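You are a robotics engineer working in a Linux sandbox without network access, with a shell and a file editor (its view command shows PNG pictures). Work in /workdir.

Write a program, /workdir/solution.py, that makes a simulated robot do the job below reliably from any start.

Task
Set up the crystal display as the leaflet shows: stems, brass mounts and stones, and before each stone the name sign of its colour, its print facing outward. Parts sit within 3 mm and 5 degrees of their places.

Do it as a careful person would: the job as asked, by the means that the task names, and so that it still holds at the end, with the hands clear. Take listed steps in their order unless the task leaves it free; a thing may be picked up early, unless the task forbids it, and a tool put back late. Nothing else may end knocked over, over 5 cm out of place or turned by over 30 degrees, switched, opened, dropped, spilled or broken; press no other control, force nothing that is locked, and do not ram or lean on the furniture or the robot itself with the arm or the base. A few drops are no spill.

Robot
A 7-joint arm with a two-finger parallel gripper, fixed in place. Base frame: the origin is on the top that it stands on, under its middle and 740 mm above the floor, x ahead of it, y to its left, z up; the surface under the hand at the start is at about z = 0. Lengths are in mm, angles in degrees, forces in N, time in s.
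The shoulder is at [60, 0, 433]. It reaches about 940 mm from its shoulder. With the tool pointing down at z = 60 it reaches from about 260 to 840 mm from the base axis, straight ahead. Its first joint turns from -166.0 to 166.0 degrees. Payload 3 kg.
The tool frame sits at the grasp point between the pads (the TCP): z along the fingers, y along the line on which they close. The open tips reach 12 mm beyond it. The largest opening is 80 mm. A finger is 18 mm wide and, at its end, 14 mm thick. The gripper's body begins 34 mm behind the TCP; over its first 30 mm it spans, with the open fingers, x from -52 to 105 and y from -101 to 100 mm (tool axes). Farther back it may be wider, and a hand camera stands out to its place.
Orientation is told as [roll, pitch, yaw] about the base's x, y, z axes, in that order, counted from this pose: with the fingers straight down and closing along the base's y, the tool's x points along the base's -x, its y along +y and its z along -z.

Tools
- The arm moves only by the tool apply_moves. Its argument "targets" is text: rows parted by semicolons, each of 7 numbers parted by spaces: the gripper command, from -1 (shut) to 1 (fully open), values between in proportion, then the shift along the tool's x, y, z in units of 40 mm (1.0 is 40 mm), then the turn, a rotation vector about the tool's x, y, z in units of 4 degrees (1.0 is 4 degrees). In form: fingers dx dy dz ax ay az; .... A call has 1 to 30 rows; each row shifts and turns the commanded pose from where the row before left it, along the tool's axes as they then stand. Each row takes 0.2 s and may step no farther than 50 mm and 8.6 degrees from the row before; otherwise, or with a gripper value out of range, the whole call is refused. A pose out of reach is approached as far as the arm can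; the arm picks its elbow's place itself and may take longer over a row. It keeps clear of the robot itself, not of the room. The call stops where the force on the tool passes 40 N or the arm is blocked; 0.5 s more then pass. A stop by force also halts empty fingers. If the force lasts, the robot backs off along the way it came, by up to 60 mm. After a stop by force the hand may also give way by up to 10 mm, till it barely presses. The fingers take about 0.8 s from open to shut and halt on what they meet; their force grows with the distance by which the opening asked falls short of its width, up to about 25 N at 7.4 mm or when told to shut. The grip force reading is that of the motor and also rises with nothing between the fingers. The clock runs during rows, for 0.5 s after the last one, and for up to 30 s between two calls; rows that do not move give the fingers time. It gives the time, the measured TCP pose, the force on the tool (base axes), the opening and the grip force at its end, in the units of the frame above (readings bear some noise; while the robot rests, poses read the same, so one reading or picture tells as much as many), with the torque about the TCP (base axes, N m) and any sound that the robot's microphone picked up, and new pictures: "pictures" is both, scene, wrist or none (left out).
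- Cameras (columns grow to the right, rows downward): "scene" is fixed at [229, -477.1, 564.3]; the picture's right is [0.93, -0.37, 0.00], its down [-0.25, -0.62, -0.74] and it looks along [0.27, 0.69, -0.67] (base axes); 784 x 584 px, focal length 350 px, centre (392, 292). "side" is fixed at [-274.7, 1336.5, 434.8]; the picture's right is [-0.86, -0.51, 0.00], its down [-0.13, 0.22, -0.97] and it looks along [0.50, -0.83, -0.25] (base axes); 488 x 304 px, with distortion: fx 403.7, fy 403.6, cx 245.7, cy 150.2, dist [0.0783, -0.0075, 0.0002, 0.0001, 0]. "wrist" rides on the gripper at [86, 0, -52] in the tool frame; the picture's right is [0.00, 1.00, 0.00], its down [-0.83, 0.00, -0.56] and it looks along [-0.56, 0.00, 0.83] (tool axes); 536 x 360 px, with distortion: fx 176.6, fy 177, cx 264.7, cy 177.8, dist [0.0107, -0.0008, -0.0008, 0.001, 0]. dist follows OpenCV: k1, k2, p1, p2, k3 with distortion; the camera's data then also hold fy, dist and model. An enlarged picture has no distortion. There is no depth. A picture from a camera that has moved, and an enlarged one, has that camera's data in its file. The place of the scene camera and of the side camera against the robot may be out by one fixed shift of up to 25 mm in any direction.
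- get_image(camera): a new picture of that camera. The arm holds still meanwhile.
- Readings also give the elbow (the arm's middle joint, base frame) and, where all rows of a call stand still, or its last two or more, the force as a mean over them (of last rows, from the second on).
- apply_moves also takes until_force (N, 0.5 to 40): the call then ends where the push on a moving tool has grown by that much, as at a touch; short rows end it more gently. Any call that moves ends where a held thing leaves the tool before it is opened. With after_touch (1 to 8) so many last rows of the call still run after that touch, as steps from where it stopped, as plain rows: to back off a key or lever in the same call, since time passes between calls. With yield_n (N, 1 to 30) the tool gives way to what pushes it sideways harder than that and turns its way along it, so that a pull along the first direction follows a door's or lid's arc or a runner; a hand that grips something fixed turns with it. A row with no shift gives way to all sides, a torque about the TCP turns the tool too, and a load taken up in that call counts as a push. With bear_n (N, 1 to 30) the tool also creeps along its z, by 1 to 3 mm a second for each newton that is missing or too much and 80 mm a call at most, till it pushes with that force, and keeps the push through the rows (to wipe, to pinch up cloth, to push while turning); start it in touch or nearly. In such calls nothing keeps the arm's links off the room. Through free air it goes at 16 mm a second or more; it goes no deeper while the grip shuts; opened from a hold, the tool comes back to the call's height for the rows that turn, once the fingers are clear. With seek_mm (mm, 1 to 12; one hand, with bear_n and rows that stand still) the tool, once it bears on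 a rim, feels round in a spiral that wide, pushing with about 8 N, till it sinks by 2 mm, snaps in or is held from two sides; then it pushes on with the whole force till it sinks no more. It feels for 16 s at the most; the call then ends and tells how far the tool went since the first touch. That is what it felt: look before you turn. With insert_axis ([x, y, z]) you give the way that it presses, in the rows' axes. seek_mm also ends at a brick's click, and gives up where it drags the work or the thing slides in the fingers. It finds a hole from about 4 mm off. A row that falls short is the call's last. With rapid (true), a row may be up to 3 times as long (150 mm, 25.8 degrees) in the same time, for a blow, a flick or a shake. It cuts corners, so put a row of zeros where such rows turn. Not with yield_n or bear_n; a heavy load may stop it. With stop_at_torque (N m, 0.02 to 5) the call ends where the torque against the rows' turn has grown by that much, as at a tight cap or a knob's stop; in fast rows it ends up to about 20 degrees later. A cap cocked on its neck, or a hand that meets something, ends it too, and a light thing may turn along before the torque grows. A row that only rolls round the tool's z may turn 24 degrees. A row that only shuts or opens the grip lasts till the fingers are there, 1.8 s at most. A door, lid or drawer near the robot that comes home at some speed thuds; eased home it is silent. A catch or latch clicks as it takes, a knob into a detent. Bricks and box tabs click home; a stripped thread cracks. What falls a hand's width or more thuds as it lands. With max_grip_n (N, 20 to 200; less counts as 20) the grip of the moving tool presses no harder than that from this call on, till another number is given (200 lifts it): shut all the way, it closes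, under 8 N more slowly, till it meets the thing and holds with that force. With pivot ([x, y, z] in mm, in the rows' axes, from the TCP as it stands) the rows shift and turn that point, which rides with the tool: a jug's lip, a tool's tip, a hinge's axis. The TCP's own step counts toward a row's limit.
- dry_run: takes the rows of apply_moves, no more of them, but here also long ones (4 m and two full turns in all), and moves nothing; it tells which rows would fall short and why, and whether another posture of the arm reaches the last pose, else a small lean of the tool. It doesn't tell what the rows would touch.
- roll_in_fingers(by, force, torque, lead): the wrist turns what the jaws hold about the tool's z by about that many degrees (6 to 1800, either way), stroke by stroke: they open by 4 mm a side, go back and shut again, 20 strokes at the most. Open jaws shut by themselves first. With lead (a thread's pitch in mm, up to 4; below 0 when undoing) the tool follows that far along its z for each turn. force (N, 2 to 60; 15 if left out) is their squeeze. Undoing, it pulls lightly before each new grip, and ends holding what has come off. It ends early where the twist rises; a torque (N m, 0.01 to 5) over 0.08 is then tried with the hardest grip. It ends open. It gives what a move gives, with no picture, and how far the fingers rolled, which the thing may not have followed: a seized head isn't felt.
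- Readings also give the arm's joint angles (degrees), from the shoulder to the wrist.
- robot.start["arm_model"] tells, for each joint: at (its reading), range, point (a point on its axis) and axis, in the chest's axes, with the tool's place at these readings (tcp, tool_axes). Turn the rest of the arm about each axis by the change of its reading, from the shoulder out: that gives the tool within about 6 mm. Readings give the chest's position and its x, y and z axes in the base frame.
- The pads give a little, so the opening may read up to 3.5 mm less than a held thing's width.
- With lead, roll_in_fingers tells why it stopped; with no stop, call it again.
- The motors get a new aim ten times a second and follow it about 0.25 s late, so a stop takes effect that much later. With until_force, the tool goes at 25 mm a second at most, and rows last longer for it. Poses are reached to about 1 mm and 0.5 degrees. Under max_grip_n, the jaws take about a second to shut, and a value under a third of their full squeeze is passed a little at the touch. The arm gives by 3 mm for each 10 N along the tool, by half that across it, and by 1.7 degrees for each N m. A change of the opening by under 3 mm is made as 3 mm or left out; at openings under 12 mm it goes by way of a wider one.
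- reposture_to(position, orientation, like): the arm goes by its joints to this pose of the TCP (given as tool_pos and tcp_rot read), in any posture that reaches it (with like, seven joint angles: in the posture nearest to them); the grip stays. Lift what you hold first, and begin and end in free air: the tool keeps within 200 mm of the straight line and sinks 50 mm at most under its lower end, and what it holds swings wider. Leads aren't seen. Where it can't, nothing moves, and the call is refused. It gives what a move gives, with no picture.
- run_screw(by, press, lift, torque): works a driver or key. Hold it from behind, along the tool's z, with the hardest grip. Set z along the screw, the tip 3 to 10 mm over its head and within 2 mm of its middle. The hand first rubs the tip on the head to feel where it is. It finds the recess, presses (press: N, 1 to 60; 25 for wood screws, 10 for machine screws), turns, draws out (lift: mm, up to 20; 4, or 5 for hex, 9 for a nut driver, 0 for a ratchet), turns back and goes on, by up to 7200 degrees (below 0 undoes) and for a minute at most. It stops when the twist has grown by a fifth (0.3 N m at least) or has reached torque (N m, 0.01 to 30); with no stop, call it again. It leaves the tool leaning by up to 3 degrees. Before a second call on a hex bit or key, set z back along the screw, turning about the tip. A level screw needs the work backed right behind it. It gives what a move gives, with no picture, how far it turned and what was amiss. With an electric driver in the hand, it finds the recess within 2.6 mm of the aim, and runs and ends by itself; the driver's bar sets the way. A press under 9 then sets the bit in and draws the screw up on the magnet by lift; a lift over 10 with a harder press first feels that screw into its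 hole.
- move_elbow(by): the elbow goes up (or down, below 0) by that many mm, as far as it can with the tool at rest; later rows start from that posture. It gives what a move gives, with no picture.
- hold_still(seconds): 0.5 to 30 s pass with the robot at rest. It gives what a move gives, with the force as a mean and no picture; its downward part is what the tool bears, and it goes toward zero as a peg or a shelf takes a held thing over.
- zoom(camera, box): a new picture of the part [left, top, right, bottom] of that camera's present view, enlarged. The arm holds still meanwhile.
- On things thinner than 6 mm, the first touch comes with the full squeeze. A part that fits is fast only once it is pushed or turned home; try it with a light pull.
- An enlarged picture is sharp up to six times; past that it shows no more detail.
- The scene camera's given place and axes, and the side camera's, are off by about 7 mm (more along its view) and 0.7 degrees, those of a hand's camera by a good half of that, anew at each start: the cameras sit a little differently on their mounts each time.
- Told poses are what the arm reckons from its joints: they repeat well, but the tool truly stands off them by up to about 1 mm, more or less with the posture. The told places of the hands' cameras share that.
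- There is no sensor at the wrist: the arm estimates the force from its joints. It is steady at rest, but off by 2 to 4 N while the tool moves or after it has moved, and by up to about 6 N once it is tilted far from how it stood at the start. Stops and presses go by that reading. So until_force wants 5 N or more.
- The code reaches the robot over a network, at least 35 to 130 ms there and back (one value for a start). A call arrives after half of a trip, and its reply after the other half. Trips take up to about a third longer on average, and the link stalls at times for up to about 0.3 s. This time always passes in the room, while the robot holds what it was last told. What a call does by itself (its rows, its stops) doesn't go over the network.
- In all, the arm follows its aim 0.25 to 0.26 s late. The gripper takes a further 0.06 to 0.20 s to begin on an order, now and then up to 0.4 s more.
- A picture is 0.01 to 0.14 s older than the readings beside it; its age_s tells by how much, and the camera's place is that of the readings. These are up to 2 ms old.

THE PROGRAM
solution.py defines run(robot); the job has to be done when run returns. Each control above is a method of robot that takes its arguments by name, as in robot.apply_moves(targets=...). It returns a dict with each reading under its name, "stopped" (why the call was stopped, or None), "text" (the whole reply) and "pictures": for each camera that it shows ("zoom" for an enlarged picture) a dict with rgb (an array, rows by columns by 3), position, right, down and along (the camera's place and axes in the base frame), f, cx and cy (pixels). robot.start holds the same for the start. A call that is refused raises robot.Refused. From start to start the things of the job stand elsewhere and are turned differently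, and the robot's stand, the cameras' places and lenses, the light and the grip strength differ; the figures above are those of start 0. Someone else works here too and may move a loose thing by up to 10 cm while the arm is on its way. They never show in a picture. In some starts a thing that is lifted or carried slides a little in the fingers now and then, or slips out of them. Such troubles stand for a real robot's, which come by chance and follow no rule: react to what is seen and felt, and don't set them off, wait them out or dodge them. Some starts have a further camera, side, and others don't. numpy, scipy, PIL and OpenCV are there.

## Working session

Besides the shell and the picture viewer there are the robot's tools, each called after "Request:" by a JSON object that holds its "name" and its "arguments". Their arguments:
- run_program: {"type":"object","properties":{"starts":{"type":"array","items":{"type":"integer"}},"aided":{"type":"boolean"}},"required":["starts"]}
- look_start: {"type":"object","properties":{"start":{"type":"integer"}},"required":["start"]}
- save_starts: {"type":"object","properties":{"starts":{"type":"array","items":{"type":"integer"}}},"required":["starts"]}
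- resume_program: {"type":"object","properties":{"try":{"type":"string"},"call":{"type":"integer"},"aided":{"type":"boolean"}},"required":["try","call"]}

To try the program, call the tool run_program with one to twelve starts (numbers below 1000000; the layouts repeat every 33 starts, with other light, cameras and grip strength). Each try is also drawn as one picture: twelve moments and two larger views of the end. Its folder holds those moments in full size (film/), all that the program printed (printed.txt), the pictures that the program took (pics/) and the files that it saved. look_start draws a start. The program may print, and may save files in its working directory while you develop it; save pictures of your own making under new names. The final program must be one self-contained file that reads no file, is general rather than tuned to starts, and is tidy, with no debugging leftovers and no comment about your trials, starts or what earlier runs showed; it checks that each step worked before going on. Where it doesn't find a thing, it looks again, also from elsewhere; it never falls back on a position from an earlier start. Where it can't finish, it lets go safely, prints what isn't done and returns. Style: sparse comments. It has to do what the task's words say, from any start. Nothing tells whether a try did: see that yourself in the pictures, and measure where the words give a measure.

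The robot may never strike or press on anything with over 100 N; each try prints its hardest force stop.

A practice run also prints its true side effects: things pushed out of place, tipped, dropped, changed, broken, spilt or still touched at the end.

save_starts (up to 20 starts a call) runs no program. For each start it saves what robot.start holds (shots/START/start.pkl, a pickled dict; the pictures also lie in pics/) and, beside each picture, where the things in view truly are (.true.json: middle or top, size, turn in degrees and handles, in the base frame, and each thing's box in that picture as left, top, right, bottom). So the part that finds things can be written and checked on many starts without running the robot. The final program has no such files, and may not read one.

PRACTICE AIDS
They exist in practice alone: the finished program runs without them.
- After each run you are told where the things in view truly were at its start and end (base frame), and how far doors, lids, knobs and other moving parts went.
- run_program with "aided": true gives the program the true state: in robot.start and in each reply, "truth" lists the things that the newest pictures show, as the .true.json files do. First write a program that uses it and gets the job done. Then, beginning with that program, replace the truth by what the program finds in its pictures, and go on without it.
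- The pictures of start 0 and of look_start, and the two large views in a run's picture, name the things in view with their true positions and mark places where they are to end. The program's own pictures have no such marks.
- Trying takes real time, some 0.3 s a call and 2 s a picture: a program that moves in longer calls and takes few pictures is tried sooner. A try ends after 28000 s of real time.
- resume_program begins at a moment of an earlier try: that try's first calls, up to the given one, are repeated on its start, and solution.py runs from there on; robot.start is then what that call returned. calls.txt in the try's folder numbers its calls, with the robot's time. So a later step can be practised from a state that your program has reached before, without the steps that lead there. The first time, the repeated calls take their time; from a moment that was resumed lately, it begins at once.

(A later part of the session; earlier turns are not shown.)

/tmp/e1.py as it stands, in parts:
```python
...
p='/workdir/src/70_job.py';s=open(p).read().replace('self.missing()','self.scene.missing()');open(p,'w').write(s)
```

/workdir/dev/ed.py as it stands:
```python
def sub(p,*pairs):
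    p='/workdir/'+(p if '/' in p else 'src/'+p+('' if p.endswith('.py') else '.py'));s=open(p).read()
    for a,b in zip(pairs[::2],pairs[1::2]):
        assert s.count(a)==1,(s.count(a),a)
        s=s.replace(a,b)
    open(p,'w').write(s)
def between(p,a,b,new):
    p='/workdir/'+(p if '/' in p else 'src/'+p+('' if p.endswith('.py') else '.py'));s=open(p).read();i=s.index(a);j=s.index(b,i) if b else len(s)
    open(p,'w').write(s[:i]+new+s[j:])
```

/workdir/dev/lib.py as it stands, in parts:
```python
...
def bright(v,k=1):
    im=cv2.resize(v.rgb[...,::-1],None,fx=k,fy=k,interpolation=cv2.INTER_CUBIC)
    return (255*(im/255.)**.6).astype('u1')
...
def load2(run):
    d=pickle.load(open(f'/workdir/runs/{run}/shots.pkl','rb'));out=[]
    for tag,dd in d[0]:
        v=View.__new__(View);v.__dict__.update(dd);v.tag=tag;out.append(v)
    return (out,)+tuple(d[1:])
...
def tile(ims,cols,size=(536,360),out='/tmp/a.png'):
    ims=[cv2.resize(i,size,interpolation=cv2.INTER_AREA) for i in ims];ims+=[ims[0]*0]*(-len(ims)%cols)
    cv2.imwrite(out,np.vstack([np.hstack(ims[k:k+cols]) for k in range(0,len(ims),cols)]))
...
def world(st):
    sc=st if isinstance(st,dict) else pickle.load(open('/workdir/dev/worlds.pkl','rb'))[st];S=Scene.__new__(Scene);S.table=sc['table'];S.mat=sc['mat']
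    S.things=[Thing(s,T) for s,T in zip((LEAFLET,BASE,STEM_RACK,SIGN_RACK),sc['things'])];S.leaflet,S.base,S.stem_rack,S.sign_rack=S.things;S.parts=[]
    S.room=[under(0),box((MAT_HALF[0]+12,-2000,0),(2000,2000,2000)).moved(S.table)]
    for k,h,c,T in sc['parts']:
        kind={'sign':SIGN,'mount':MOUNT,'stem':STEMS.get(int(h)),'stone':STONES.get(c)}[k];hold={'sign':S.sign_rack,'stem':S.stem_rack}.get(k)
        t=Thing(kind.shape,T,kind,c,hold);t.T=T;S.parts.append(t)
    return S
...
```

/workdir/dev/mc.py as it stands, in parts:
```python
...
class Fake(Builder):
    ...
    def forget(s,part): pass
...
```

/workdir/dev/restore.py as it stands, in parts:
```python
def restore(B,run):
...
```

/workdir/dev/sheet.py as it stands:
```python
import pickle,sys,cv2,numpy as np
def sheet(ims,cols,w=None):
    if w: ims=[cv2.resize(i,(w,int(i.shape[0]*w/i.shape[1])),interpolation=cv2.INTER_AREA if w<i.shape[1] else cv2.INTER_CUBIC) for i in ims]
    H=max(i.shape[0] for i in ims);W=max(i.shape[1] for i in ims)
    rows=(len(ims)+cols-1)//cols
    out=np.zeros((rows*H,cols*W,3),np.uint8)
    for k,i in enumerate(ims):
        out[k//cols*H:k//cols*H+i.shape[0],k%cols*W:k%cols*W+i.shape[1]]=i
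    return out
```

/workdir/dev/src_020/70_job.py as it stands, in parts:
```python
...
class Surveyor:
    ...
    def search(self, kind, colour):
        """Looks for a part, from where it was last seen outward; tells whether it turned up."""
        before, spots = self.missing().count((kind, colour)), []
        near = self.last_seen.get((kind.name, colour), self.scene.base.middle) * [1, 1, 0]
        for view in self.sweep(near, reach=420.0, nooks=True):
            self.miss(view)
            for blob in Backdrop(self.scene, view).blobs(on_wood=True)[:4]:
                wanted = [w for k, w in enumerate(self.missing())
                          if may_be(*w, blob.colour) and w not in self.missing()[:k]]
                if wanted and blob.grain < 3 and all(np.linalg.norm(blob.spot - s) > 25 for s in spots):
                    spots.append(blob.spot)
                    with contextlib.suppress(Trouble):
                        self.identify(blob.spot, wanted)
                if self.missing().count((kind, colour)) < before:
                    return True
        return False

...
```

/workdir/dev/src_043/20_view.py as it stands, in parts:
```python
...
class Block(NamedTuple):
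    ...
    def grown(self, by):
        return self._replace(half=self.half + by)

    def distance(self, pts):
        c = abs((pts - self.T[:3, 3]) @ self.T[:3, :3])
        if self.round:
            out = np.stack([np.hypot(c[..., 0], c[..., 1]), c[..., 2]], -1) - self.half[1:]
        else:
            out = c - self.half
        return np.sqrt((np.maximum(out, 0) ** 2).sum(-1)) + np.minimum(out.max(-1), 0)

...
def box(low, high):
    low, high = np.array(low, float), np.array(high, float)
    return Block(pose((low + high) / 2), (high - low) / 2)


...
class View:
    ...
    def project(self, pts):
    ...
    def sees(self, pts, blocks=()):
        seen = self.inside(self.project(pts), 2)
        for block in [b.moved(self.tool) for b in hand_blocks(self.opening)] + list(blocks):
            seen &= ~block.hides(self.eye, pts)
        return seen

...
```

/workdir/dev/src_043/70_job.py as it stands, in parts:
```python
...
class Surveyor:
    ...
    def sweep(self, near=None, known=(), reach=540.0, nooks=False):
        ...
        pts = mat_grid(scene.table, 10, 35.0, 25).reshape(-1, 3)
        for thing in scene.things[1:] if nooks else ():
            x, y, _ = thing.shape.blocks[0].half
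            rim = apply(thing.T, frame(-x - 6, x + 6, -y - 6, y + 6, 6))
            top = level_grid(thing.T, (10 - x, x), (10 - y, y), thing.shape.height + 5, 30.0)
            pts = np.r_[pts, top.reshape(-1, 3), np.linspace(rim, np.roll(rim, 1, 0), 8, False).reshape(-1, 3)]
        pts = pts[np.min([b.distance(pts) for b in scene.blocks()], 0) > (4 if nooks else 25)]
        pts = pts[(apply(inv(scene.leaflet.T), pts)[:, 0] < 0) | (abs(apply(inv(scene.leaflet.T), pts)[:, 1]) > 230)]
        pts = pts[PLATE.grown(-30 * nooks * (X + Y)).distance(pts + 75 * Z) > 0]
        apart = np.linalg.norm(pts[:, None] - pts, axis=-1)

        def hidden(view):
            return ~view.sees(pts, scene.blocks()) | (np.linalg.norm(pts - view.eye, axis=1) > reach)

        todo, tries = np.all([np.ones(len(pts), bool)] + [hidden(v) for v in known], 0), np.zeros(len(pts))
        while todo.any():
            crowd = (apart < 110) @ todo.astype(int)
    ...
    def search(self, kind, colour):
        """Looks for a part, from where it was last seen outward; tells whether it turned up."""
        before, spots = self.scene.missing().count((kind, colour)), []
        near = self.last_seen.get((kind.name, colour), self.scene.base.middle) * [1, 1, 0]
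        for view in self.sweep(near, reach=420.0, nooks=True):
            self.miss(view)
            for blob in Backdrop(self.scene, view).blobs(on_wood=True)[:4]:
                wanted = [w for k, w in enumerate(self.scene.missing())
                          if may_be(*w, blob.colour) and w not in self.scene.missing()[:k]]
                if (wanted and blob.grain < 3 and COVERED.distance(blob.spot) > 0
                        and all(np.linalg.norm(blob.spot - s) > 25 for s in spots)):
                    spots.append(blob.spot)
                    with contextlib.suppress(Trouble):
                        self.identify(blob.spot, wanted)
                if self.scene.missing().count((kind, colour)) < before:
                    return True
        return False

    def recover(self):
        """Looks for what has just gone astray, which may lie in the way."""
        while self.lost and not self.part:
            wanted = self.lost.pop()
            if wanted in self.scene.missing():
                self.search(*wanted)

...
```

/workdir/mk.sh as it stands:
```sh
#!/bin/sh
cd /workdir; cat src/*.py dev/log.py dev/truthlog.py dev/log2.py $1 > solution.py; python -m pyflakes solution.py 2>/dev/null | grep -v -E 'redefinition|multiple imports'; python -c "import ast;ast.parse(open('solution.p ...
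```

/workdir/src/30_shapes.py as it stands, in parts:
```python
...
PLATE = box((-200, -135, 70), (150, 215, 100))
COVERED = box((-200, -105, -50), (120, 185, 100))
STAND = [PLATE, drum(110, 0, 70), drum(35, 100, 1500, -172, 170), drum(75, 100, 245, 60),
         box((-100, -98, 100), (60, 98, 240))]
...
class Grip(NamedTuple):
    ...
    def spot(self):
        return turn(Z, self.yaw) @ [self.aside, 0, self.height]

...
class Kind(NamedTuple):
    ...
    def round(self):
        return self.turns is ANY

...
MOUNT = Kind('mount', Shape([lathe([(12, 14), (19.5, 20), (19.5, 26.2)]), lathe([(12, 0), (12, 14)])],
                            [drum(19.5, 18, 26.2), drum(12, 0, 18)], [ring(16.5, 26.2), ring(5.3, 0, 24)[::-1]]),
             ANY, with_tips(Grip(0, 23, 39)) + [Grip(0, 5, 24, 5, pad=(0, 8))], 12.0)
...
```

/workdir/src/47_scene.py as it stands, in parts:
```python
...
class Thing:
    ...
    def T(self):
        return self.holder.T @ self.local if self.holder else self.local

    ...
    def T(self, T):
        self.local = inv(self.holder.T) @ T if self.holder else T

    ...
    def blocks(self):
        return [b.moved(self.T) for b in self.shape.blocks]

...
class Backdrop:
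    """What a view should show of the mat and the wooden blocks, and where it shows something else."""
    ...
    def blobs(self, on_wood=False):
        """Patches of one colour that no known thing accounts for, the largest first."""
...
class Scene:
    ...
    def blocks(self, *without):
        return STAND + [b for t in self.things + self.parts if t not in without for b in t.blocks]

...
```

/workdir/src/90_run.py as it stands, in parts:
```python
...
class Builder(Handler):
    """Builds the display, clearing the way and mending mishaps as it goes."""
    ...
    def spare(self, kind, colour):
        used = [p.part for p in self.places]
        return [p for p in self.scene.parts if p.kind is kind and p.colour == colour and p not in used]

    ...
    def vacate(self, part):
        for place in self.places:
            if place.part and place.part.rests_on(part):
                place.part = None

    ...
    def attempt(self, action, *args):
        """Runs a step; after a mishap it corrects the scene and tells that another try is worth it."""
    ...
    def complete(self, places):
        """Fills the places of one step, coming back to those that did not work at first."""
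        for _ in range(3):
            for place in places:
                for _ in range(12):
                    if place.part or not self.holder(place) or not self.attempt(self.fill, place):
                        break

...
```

```bash
cd /workdir; cat > dev/e47.py <<'EOF'

def build(self):
    restore(self,'044_start210');S=self.scene
    m=self.places[14].part;self.vacate(m);self.forget(m);self.last_seen={('mount',None):np.array([173,217,13.]),('stone','green'):np.array([680,-304,29.])}
    self.recover()
    for _ in range(3):
        for k in (5,10,15): self.complete(self.places[k:k+5])
Builder.build=build
EOF
./mk.sh "dev/restore.py dev/e47.py" && echo built; tail -1 runs/043_start210/calls.txt
```

```text
built
845 1224.3 s apply_moves
```

Request:
{"name": "resume_program", "arguments": {"try": "043_start210", "call": 845, "aided": true}}

```text
start 210: the program ran to its end; ended at 1487 s after 154 calls; force stops 0; side effects: none; picture: runs/045_start210/film.png
truly, at the start (base frame, mm): short brass stem middle [297.0, 239.0, 42.0], turned -49.0 degrees; brass mount middle [255.0, -15.0, 13.0], turned 87.0 degrees; purple amethyst stone middle [823.0, -120.0, 33.0], turned 11.0 degrees; purple name sign middle [641.0, -192.0, 28.0], turned -47.0 degrees; medium brass stem middle [232.0, 315.0, 57.0], turned -49.0 degrees; brass mount middle [280.0, 394.0, 13.0], turned 79.0 degrees; pink rose quartz stone middle [886.0, -182.0, 22.0], turned 101.0 degrees; pink name sign middle [699.0, -138.0, 28.0], turned -47.0 degrees; long brass stem middle [199.0, 353.0, 72.0], turned -49.0 degrees; brass mount middle [173.0, 217.0, 13.0], turned 50.0 degrees; green malachite stone middle [680.0, -304.0, 29.0], turned -87.0 degrees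; green name sign middle [582.0, -247.0, 28.0], turned -47.0 degrees; medium brass stem middle [329.0, 201.0, 57.0], turned -49.0 degrees; brass mount middle [439.0, 109.0, 13.0], turned -173.0 degrees; blue lapis stone middle [409.0, -235.0, 35.0], turned 158.0 degrees; blue name sign middle [670.0, -165.0, 28.0], turned -47.0 degrees
truly, at the end (base frame, mm): short brass stem middle [532.0, -110.0, 44.0], turned -165.0 degrees; brass mount middle [532.0, -110.0, 75.0], turned 103.0 degrees; purple amethyst stone middle [355.0, 65.0, 114.0], turned -165.0 degrees; purple name sign middle [320.0, 29.0, 40.0], turned -45.0 degrees; medium brass stem middle [400.0, 21.0, 59.0], turned -30.0 degrees; brass mount middle [488.0, -67.0, 105.0], turned 4.0 degrees; pink rose quartz stone middle [401.0, 22.0, 133.0], turned -76.0 degrees; pink name sign middle [363.0, -16.0, 40.0], turned -45.0 degrees; long brass stem middle [444.0, -22.0, 74.0], turned -120.0 degrees; brass mount middle [444.0, -22.0, 134.0], turned 92.0 degrees; green malachite stone middle [443.0, -22.0, 170.0], turned -82.0 degrees; green name sign middle [407.0, -59.0, 40.0], turned -45.0 degrees; medium brass stem middle [488.0, -66.0, 59.0], turned -90.0 degrees; brass mount middle [356.0, 66.0, 74.0], turned 173.0 degrees; blue lapis stone middle [488.0, -68.0, 147.0], turned 135.0 degrees; blue name sign middle [451.0, -104.0, 40.0], turned -45.0 degrees
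```

```bash
cd /workdir; grep -E '^(Trouble|Not done|STROKE|IDENT|FORGET|SEARCH|EVAL|END|Traceback|DIG|TAKE|PUT|\w*Error|  File)|truth brass mount' runs/045_start210/printed.txt | cut -c1-150 | head -60
```

```text
      truth brass mount [488. -67. 105.] yaw 4.0 tilt 0
      truth brass mount [125. 169.  13.] yaw 50.0 tilt 0
      truth brass mount [356.  66.  74.] yaw 173.0 tilt 0
FORGET mount [444. -22. 122.] t=1224
SEARCH stone green #0 t=1224
IDENT #1 stone green score 0.73 ov 0.92 [ 679. -304.   29.] err [-0.8 -0.3 -0.1] lean 0/0
SEARCHED True #4
SEARCH mount None #4 t=1246
SEARCHED False #21
SEARCH mount None #21 t=1336
IDENT #23 mount  score 0.18 ov 0.00 [195. 361.  49.] err [ 70.3 192.3  35.7] lean 78/0
IDENT #27 mount  score 0.63 ov 0.96 [125. 169.  13.] err [-0.1 -0.2  0.1] lean 0/0
SEARCHED True #30
TAKE mount [125. 169.   0.] cost 14.3 (0, 23, 39, 3.0, 0.0, (5, 7), 0.0, 0.0) tilt 54/55 lean 0 t=1391
      truth brass mount [125. 169.  24.] yaw 50.0 tilt 0
      truth brass mount [306. 177. 151.] yaw 50.0 tilt 0
PUT mount [443.7 -22.4 121.6] on 120 mm stem t=1424
      truth brass mount [461.  -5. 266.] yaw 92.0 tilt 0
      truth brass mount [461.  -5. 186.] yaw 92.0 tilt 0
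      truth brass mount [444. -22. 169.] yaw 92.0 tilt 0
      truth brass mount [444. -22. 149.] yaw 92.0 tilt 0
      truth brass mount [443. -22. 143.] yaw 92.0 tilt 0
      truth brass mount [445. -22. 135.] yaw 92.0 tilt 0
TAKE green stone [ 679. -304.    0.] cost 1.5 (0, 27, 40, 0.0, 0.0, (0, 0), 0.0, 0.0) tilt 0/0 lean 0 t=1443
PUT green stone [444.1 -22.2 142. ] on mount t=1464
EVAL 16 worst 2.1 OK
END real 911 clock 1487
```

```bash
cd /workdir/dev; cat > t75.py <<'EOF'
from lib import *
V,err,sc,*_=load2('045_start210');S=world(sc);S.parts=[p for p in S.parts if not(p.colour=='green' and p.kind.name=='stone') and not(p.kind is MOUNT and p.T[2,3]>115)]
m=np.array([[125,169,13.]]);ims=[]
for v in V[4:30]:
    if v.focal[0]>200: continue
    s=v.sees(m,S.blocks())[0];print(v.n,v.eye.round(),s,[(b.spot.round().tolist(),b.colour,round(float(b.grain),1)) for b in Backdrop(S,v).blobs(True)[:4]] if s else '')
    if s:
        im=bright(v);cv2.circle(im,tuple(v.project(m)[0].astype(int)),18,(0,255,0));cv2.putText(im,str(v.n),(5,25),0,.8,(255,255,255));ims.append(im)
tile(ims,3,(420,282))
EOF
python t75.py
```

```text
4 [154. 206. 303.] False 
5 [249. 387. 116.] True [([117.0, 155.0, 11.0], 'yellow', 1.6)]
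6 [212. 347. 296.] False 
7 [307. 180. 294.] True []
8 [ 272. -368.  115.] True [([125.0, 171.0, 6.0], 'yellow', 3.2)]
9 [636.  70. 269.] False 
10 [246. 575. 298.] False 
11 [393. -93. 319.] True [([698.0, -318.0, 12.0], 'green', 2.8), ([120.0, 177.0, 11.0], 'yellow', 2.8)]
12 [-234.   98.  297.] False 
13 [-234.   98.  296.] False 
14 [ 520. -121.  294.] False 
15 [ 302. -338.  298.] False 
16 [ 712. -167.  296.] False 
17 [ 440. -470.  298.] False 
18 [ 849. -334.  298.] False 
19 [ 798. -450.  298.] False 
20 [ 823. -150.  193.] False 
21 [155. 207. 303.] False 
22 [348. 288. 116.] True [([105.0, 159.0, 10.0], 'yellow', 1.7), ([206.0, 339.0, 48.0], 'yellow', 0.9)]
26 [327. 193. 295.] True [([138.0, 171.0, 12.0], 'yellow', 1.9)]
```

View /tmp/a.png

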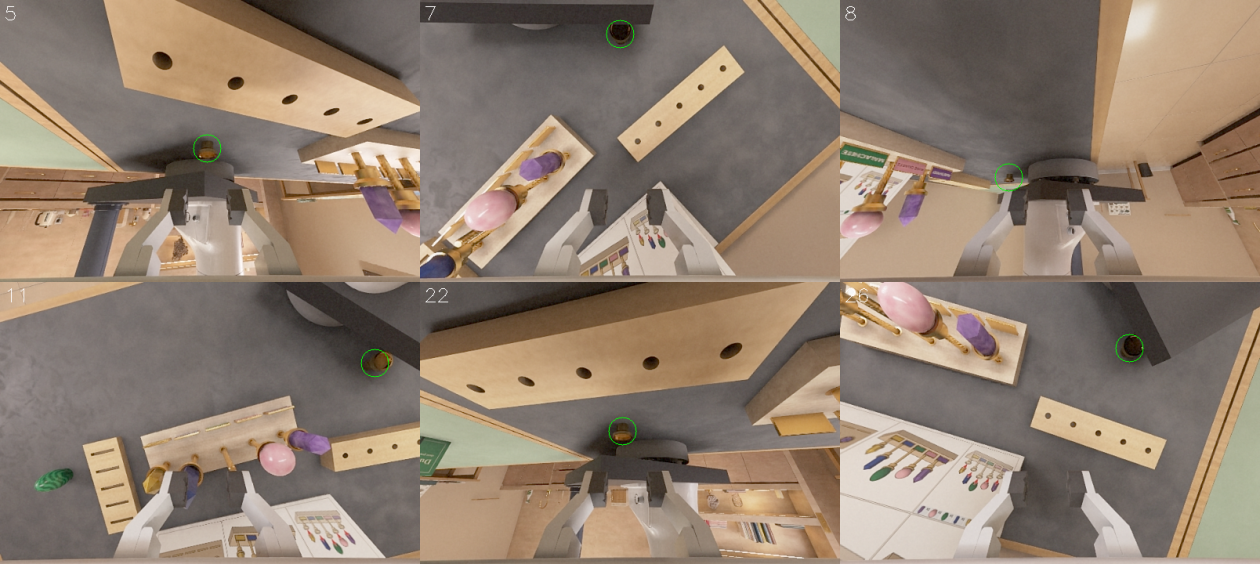

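```bash
cd /workdir && cat > /tmp/ed1.py <<'EOF'
import sys; sys.path.insert(0,'/workdir/dev')
from ed import *
sub('30_shapes','''COVERED = box((-200, -105, -50), (120, 185, 100))
''','')
sub('70_job','''                if (wanted and blob.grain < 3 and COVERED.distance(blob.spot) > 0
                        and all(np.linalg.norm(blob.spot - s) > 25 for s in spots)):
''','''                if wanted and blob.grain < 3 and all(np.linalg.norm(blob.spot - s) > 25 for s in spots):
''','PLATE.grown(-30 * nooks','PLATE.grown(-55 * nooks')
sub('dev/e47.py','''    self.recover()
''','''    self.recover()
    m=self.spare(MOUNT,None)[0];print('POKE',self.attempt(self.poke,m))
''')
EOF
python /tmp/ed1.py && ./mk.sh "dev/restore.py dev/e47.py" && echo built
```

```text
built
```

Request:
{"name": "resume_program", "arguments": {"try": "043_start210", "call": 845, "aided": true}}

```text
start 210: the program ran to its end; ended at 1515 s after 183 calls; force stops 0; side effects: none; picture: runs/046_start210/film.png
truly, at the start (base frame, mm): short brass stem middle [297.0, 239.0, 42.0], turned -49.0 degrees; brass mount middle [255.0, -15.0, 13.0], turned 87.0 degrees; purple amethyst stone middle [823.0, -120.0, 33.0], turned 11.0 degrees; purple name sign middle [641.0, -192.0, 28.0], turned -47.0 degrees; medium brass stem middle [232.0, 315.0, 57.0], turned -49.0 degrees; brass mount middle [280.0, 394.0, 13.0], turned 79.0 degrees; pink rose quartz stone middle [886.0, -182.0, 22.0], turned 101.0 degrees; pink name sign middle [699.0, -138.0, 28.0], turned -47.0 degrees; long brass stem middle [199.0, 353.0, 72.0], turned -49.0 degrees; brass mount middle [173.0, 217.0, 13.0], turned 50.0 degrees; green malachite stone middle [680.0, -304.0, 29.0],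 turned -87.0 degrees; green name sign middle [582.0, -247.0, 28.0], turned -47.0 degrees; medium brass stem middle [329.0, 201.0, 57.0], turned -49.0 degrees; brass mount middle [439.0, 109.0, 13.0], turned -173.0 degrees; blue lapis stone middle [409.0, -235.0, 35.0], turned 158.0 degrees; blue name sign middle [670.0, -165.0, 28.0], turned -47.0 degrees
truly, at the end (base frame, mm): short brass stem middle [532.0, -110.0, 44.0], turned -165.0 degrees; brass mount middle [532.0, -110.0, 75.0], turned 103.0 degrees; purple amethyst stone middle [355.0, 65.0, 114.0], turned -165.0 degrees; purple name sign middle [320.0, 29.0, 40.0], turned -45.0 degrees; medium brass stem middle [400.0, 21.0, 59.0], turned -30.0 degrees; brass mount middle [488.0, -67.0, 105.0], turned 4.0 degrees; pink rose quartz stone middle [401.0, 22.0, 133.0], turned -76.0 degrees; pink name sign middle [363.0, -16.0, 40.0], turned -45.0 degrees; long brass stem middle [444.0, -22.0, 74.0], turned -150.0 degrees; brass mount middle [444.0, -22.0, 134.0], turned -6.0 degrees; green malachite stone middle [444.0, -22.0, 170.0], turned -61.0 degrees; green name sign middle [407.0, -59.0, 40.0], turned -45.0 degrees; medium brass stem middle [488.0, -66.0, 59.0], turned -90.0 degrees; brass mount middle [356.0, 66.0, 74.0], turned 173.0 degrees; blue lapis stone middle [488.0, -68.0, 147.0], turned 135.0 degrees; blue name sign middle [451.0, -104.0, 40.0], turned -45.0 degrees
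```

```bash
cd /workdir; grep -E '^(Trouble|Not done|STROKE|IDENT|FORGET|SEARCH|EVAL|END|Traceback|DIG|TAKE|PUT|POKE|\w*Error|  File)' runs/046_start210/printed.txt | cut -c1-150 | head -40; grep -A22 '^STROKE' runs/046_start210/printed.txt | cut -c1-130 | head -30
```

```text
FORGET mount [444. -22. 122.] t=1224
SEARCH stone green #0 t=1224
IDENT #1 stone green score 0.74 ov 0.92 [ 679. -304.   29.] err [-0.7 -0.3 -0.1] lean 0/0
SEARCHED True #4
SEARCH mount None #4 t=1245
IDENT #6 mount  score 0.70 ov 0.97 [125. 169.  13.] err [-0.2 -0.2  0.1] lean 0/0
SEARCHED True #9
TAKE 120 mm stem [444. -22.  14.] cost 0.0 (0, 106, 10, 0.3, 0.0, (0, 0), 0.0, 0.0) tilt 0/0 lean 0 t=1271
STROKE mount rod [125. 169.  13.] [  0. 120.   0.] tilt 42 4 t=1292
FORGET mount [125. 288.  -0.] t=1320
PUT 120 mm stem [198.8 353.1  11.9] on block t=1320
SEARCH mount None #15 t=1346
IDENT #16 mount  score 0.69 ov 0.96 [101. 284.  13.] err [ 0.  -0.   0.1] lean 0/0
SEARCHED True #19
POKE True
TAKE 120 mm stem [200. 353.  12.] cost 2.3 (0, 106, 10, 0.3, 0.0, (0, 0), 0.0, 0.0) tilt 10/10 lean 0 t=1362
PUT 120 mm stem [444.  -22.4  13.9] on block t=1384
TAKE mount [101. 284.   0.] cost 2.4 (0, 23, 39, 0.0, 0.0, (0, 0), 0.0, 0.0) tilt 9/10 lean 0 t=1406
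PUT mount [443.4 -22.3 121.8] on 120 mm stem t=1430
TAKE green stone [ 679. -304.    0.] cost 1.4 (0, 27, 40, 0.0, 0.0, (0, 0), 0.0, 0.0) tilt 0/0 lean 0 t=1450
PUT green stone [444.2 -22.3 141.9] on mount t=1471
TAKE green stone [445. -23. 142.] cost 0.4 (0, 27, 40, 0.0, 0.0, (0, 0), 0.0, 0.0) tilt 0/0 lean 0 t=1489
EVAL 16 worst 2.0 OK
END real 219 clock 1514
STROKE mount rod [125. 169.  13.] [  0. 120.   0.] tilt 42 4 t=1292
   slide [0. 0. 0.]  miss [ 0.1  0.  -0.1] F [0.1 0.4 0.1] w 9.9  
      truth long brass stem [455. -22. 276.] yaw -120.0 tilt 0
      truth long brass stem [248. 172. 288.] yaw -113.0 tilt 42
      truth long brass stem [211. 142. 128.] yaw -114.0 tilt 42
      truth long brass stem [210. 142.  54.] yaw -114.0 tilt 42
   slide [ -0.39  -0.09 -74.54] {'until_force': 8} miss [-1.01 -0.11  0.54] F [-0.5  1.3  2.6] w 9.9  
      truth long brass stem [151. 142.  54.] yaw -114.0 tilt 42
   slide [-58.99   0.11  -0.54] {'until_force': 8} miss [ 0.49 -0.41  0.14] F [-0.1  0.5  1.3] w 9.9  
   slide [-0.34  0.29 -0.07]  miss [ 0.24  0.61 -0.23] F [-0.8  1.3  1. ] w 9.9  
   slide [-0.27 -0.34  0.08]  miss [ 0.17  0.24 -0.08] F [-0.8  1.4  1. ] w 9.9  
      truth long brass stem [150. 142.  48.] yaw -114.0 tilt 42
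   slide [-0.29 -0.39 -5.84] {'until_force': 6} miss [-0.21  0.19  0.64] F [-0.9  1.2  1.2] w 9.9  
   slide [0. 0. 0.]  miss [0.1 0.  0.1] F [-0.9  1.3  1.2] w 9.9  
      truth long brass stem [150. 262.  48.] yaw -113.0 tilt 42
      truth brass mount [106. 277.  13.] yaw 83.0 tilt 0
   slide [ -0.1 120.    0. ] {'until_force': 12} miss [-0.1 -0.3 -0.6] F [-1.7 -0.1  1.6] w 9.9  
      truth long brass stem [150. 262.  52.] yaw -114.0 tilt 42
   slide [0. 0. 4.]  miss [-0.1 -0.2 -0.2] F [-0.4  1.  -0.4] w 9.9  
   slide [0.   0.   2.06] {'until_force': 15} miss [-0.2  -0.2   0.24] F [-1.2  1.1 -0.1] w 9.9  
      truth long brass stem [150. 262. 129.] yaw -114.0 tilt 41
      truth brass mount [101. 284.  13.] yaw 80.0 tilt 0
   slide [ 0.2   0.2  74.76] {'until_force': 15} miss [-0.7   0.2   0.34] F [-1.6  1.   0.7] w 9.9  
```

```bash
cd /workdir && cat mk.sh && cat dev/drops.py && wc -l src/*.py && cat dev/rep.sh
```

```text
#!/bin/sh
cd /workdir; cat src/*.py dev/log.py dev/truthlog.py dev/log2.py $1 > solution.py; python -m pyflakes solution.py 2>/dev/null | grep -v -E 'redefinition|multiple imports'; python -c "import ast;ast.parse(open('solution.py').read())"

DROP=dict(p=0.4,done=set(),rng=None,armed=None)
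_take=Handler.take
def take(self,part,plan):
    _take(self,part,plan)
    if DROP['rng'] is None: DROP['rng']=np.random.default_rng(int(abs(self.scene.base.T[:2,3]).sum()*100))
    key=(part.kind.name,part.colour,part.shape.height,sum(p.part is not None for p in self.places))
    DROP['armed']=key not in DROP['done'] and DROP['rng'].random()<DROP['p'];DROP['done'].add(key)
Handler.take=take
_follow=Surveyor.follow
def follow(self,way):
    if not(self.part and DROP['armed']) or len(way)<2: return _follow(self,way)
    DROP['armed']=False;rng=DROP['rng'];k=rng.integers(len(way)-1);f=rng.uniform(.05,.9);q=way[k]+f*(way[k+1]-way[k])
    if not _follow(self,way[:k+1]+[q]): return False
    arm=self.arm;d=unit((tool_pose(way[k+1])-arm.T)[:3,3]*[1,1,0])*12
    print('TESTDROP',self.part,arm.T[:3,3].round());arm.grip=float(np.clip((arm.opening+14)/40-1,-1,1));arm.slide(shifted(arm.T,d),step=4);arm.slide(shifted(arm.T,15*Z));arm.open_to(0)
    self.check_grip();return False
Surveyor.follow=follow
   166 src/10_kin.py
   129 src/20_view.py
   240 src/30_shapes.py
   161 src/40_fit.py
   108 src/45_layout.py
   345 src/47_scene.py
    37 src/48_leaflet.py
   212 src/50_plan.py
   320 src/55_grasp.py
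    79 src/60_arm.py
   376 src/70_job.py
   466 src/80_build.py
   308 src/90_run.py
  2947 total
#!/bin/sh
# rep.sh RUN : short report
for d in /workdir/runs/$1*; do echo "== ${d##*/}"; grep -E '^(EVAL|TILT|STROKE|SHOVE|FEEL|NOTSITS|Trouble|Not done|SLID|END|Trace|DRAG|TESTDROP|IDENT|SEARCHED F|READ|PUSH|RESCUE|DIG|PUT .* on mat|TAKE.* lean ([3-9][0-9]|1[0-9][0-9]) )|Error|REFUSED' $d/printed.txt | grep -v 'is not where it was' | sed -E 's/  +/ /g; s/\([^ ]*, .*\) tilt/tilt/; s/ t=[0-9]+//' | cut -c1-${2:-120} | awk '/^FEEL/{printf "%s%s ", $NF, ($0~/False/)?"x":""; next} {if($0!=last)print; last=$0}' | head -${3:-14}; done
```

```bash
cd /workdir && ./mk.sh dev/drops.py && python dev/lint.py | head -3; tail -3 solution.py
```

```text
undefined set()
["print('Trouble:', trouble)", "print('Not done:', Thing(place.kind.shape, place.seat, place.kind, place.colour))", "print('Not done:', trouble)"]
['# ---------------------------------------------------------------- poses', '# ---------------------------------------------------------------- arm kinematics', '# ---------------------------------------------------------------- pictures', '# ---------------------------------------------------------------- shapes', "# The base's frame: x from its front to its back, y to the left, origin under the middle.", "# How warm and how green each sign's print is against the grey mat; brass is like the last.", '# ---------------------------------------------------------------- fitting shapes to edges', '# ---------------------------------------------------------------- the layout of the table', '# ---------------------------------------------------------------- what stands where', '# ---------------------------------------------------------------- reading the leaflet', '# ----------------------------------------------------------------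 keeping clear', "# Balls (x, y, z, radius) that cover the arm, by link, and the hand, in the tool's frame.", '# ---------------------------------------------------------------- choosing grasps', '# ---------------------------------------------------------------- driving the arm', '# ---------------------------------------------------------------- looking over the table', '# ---------------------------------------------------------------- carrying parts', '# ---------------------------------------------------------------- the job']
    print('TESTDROP',self.part,arm.T[:3,3].round());arm.grip=float(np.clip((arm.opening+14)/40-1,-1,1));arm.slide(shifted(arm.T,d),step=4);arm.slide(shifted(arm.T,15*Z));arm.open_to(0)
    self.check_grip();return False
Surveyor.follow=follow
```

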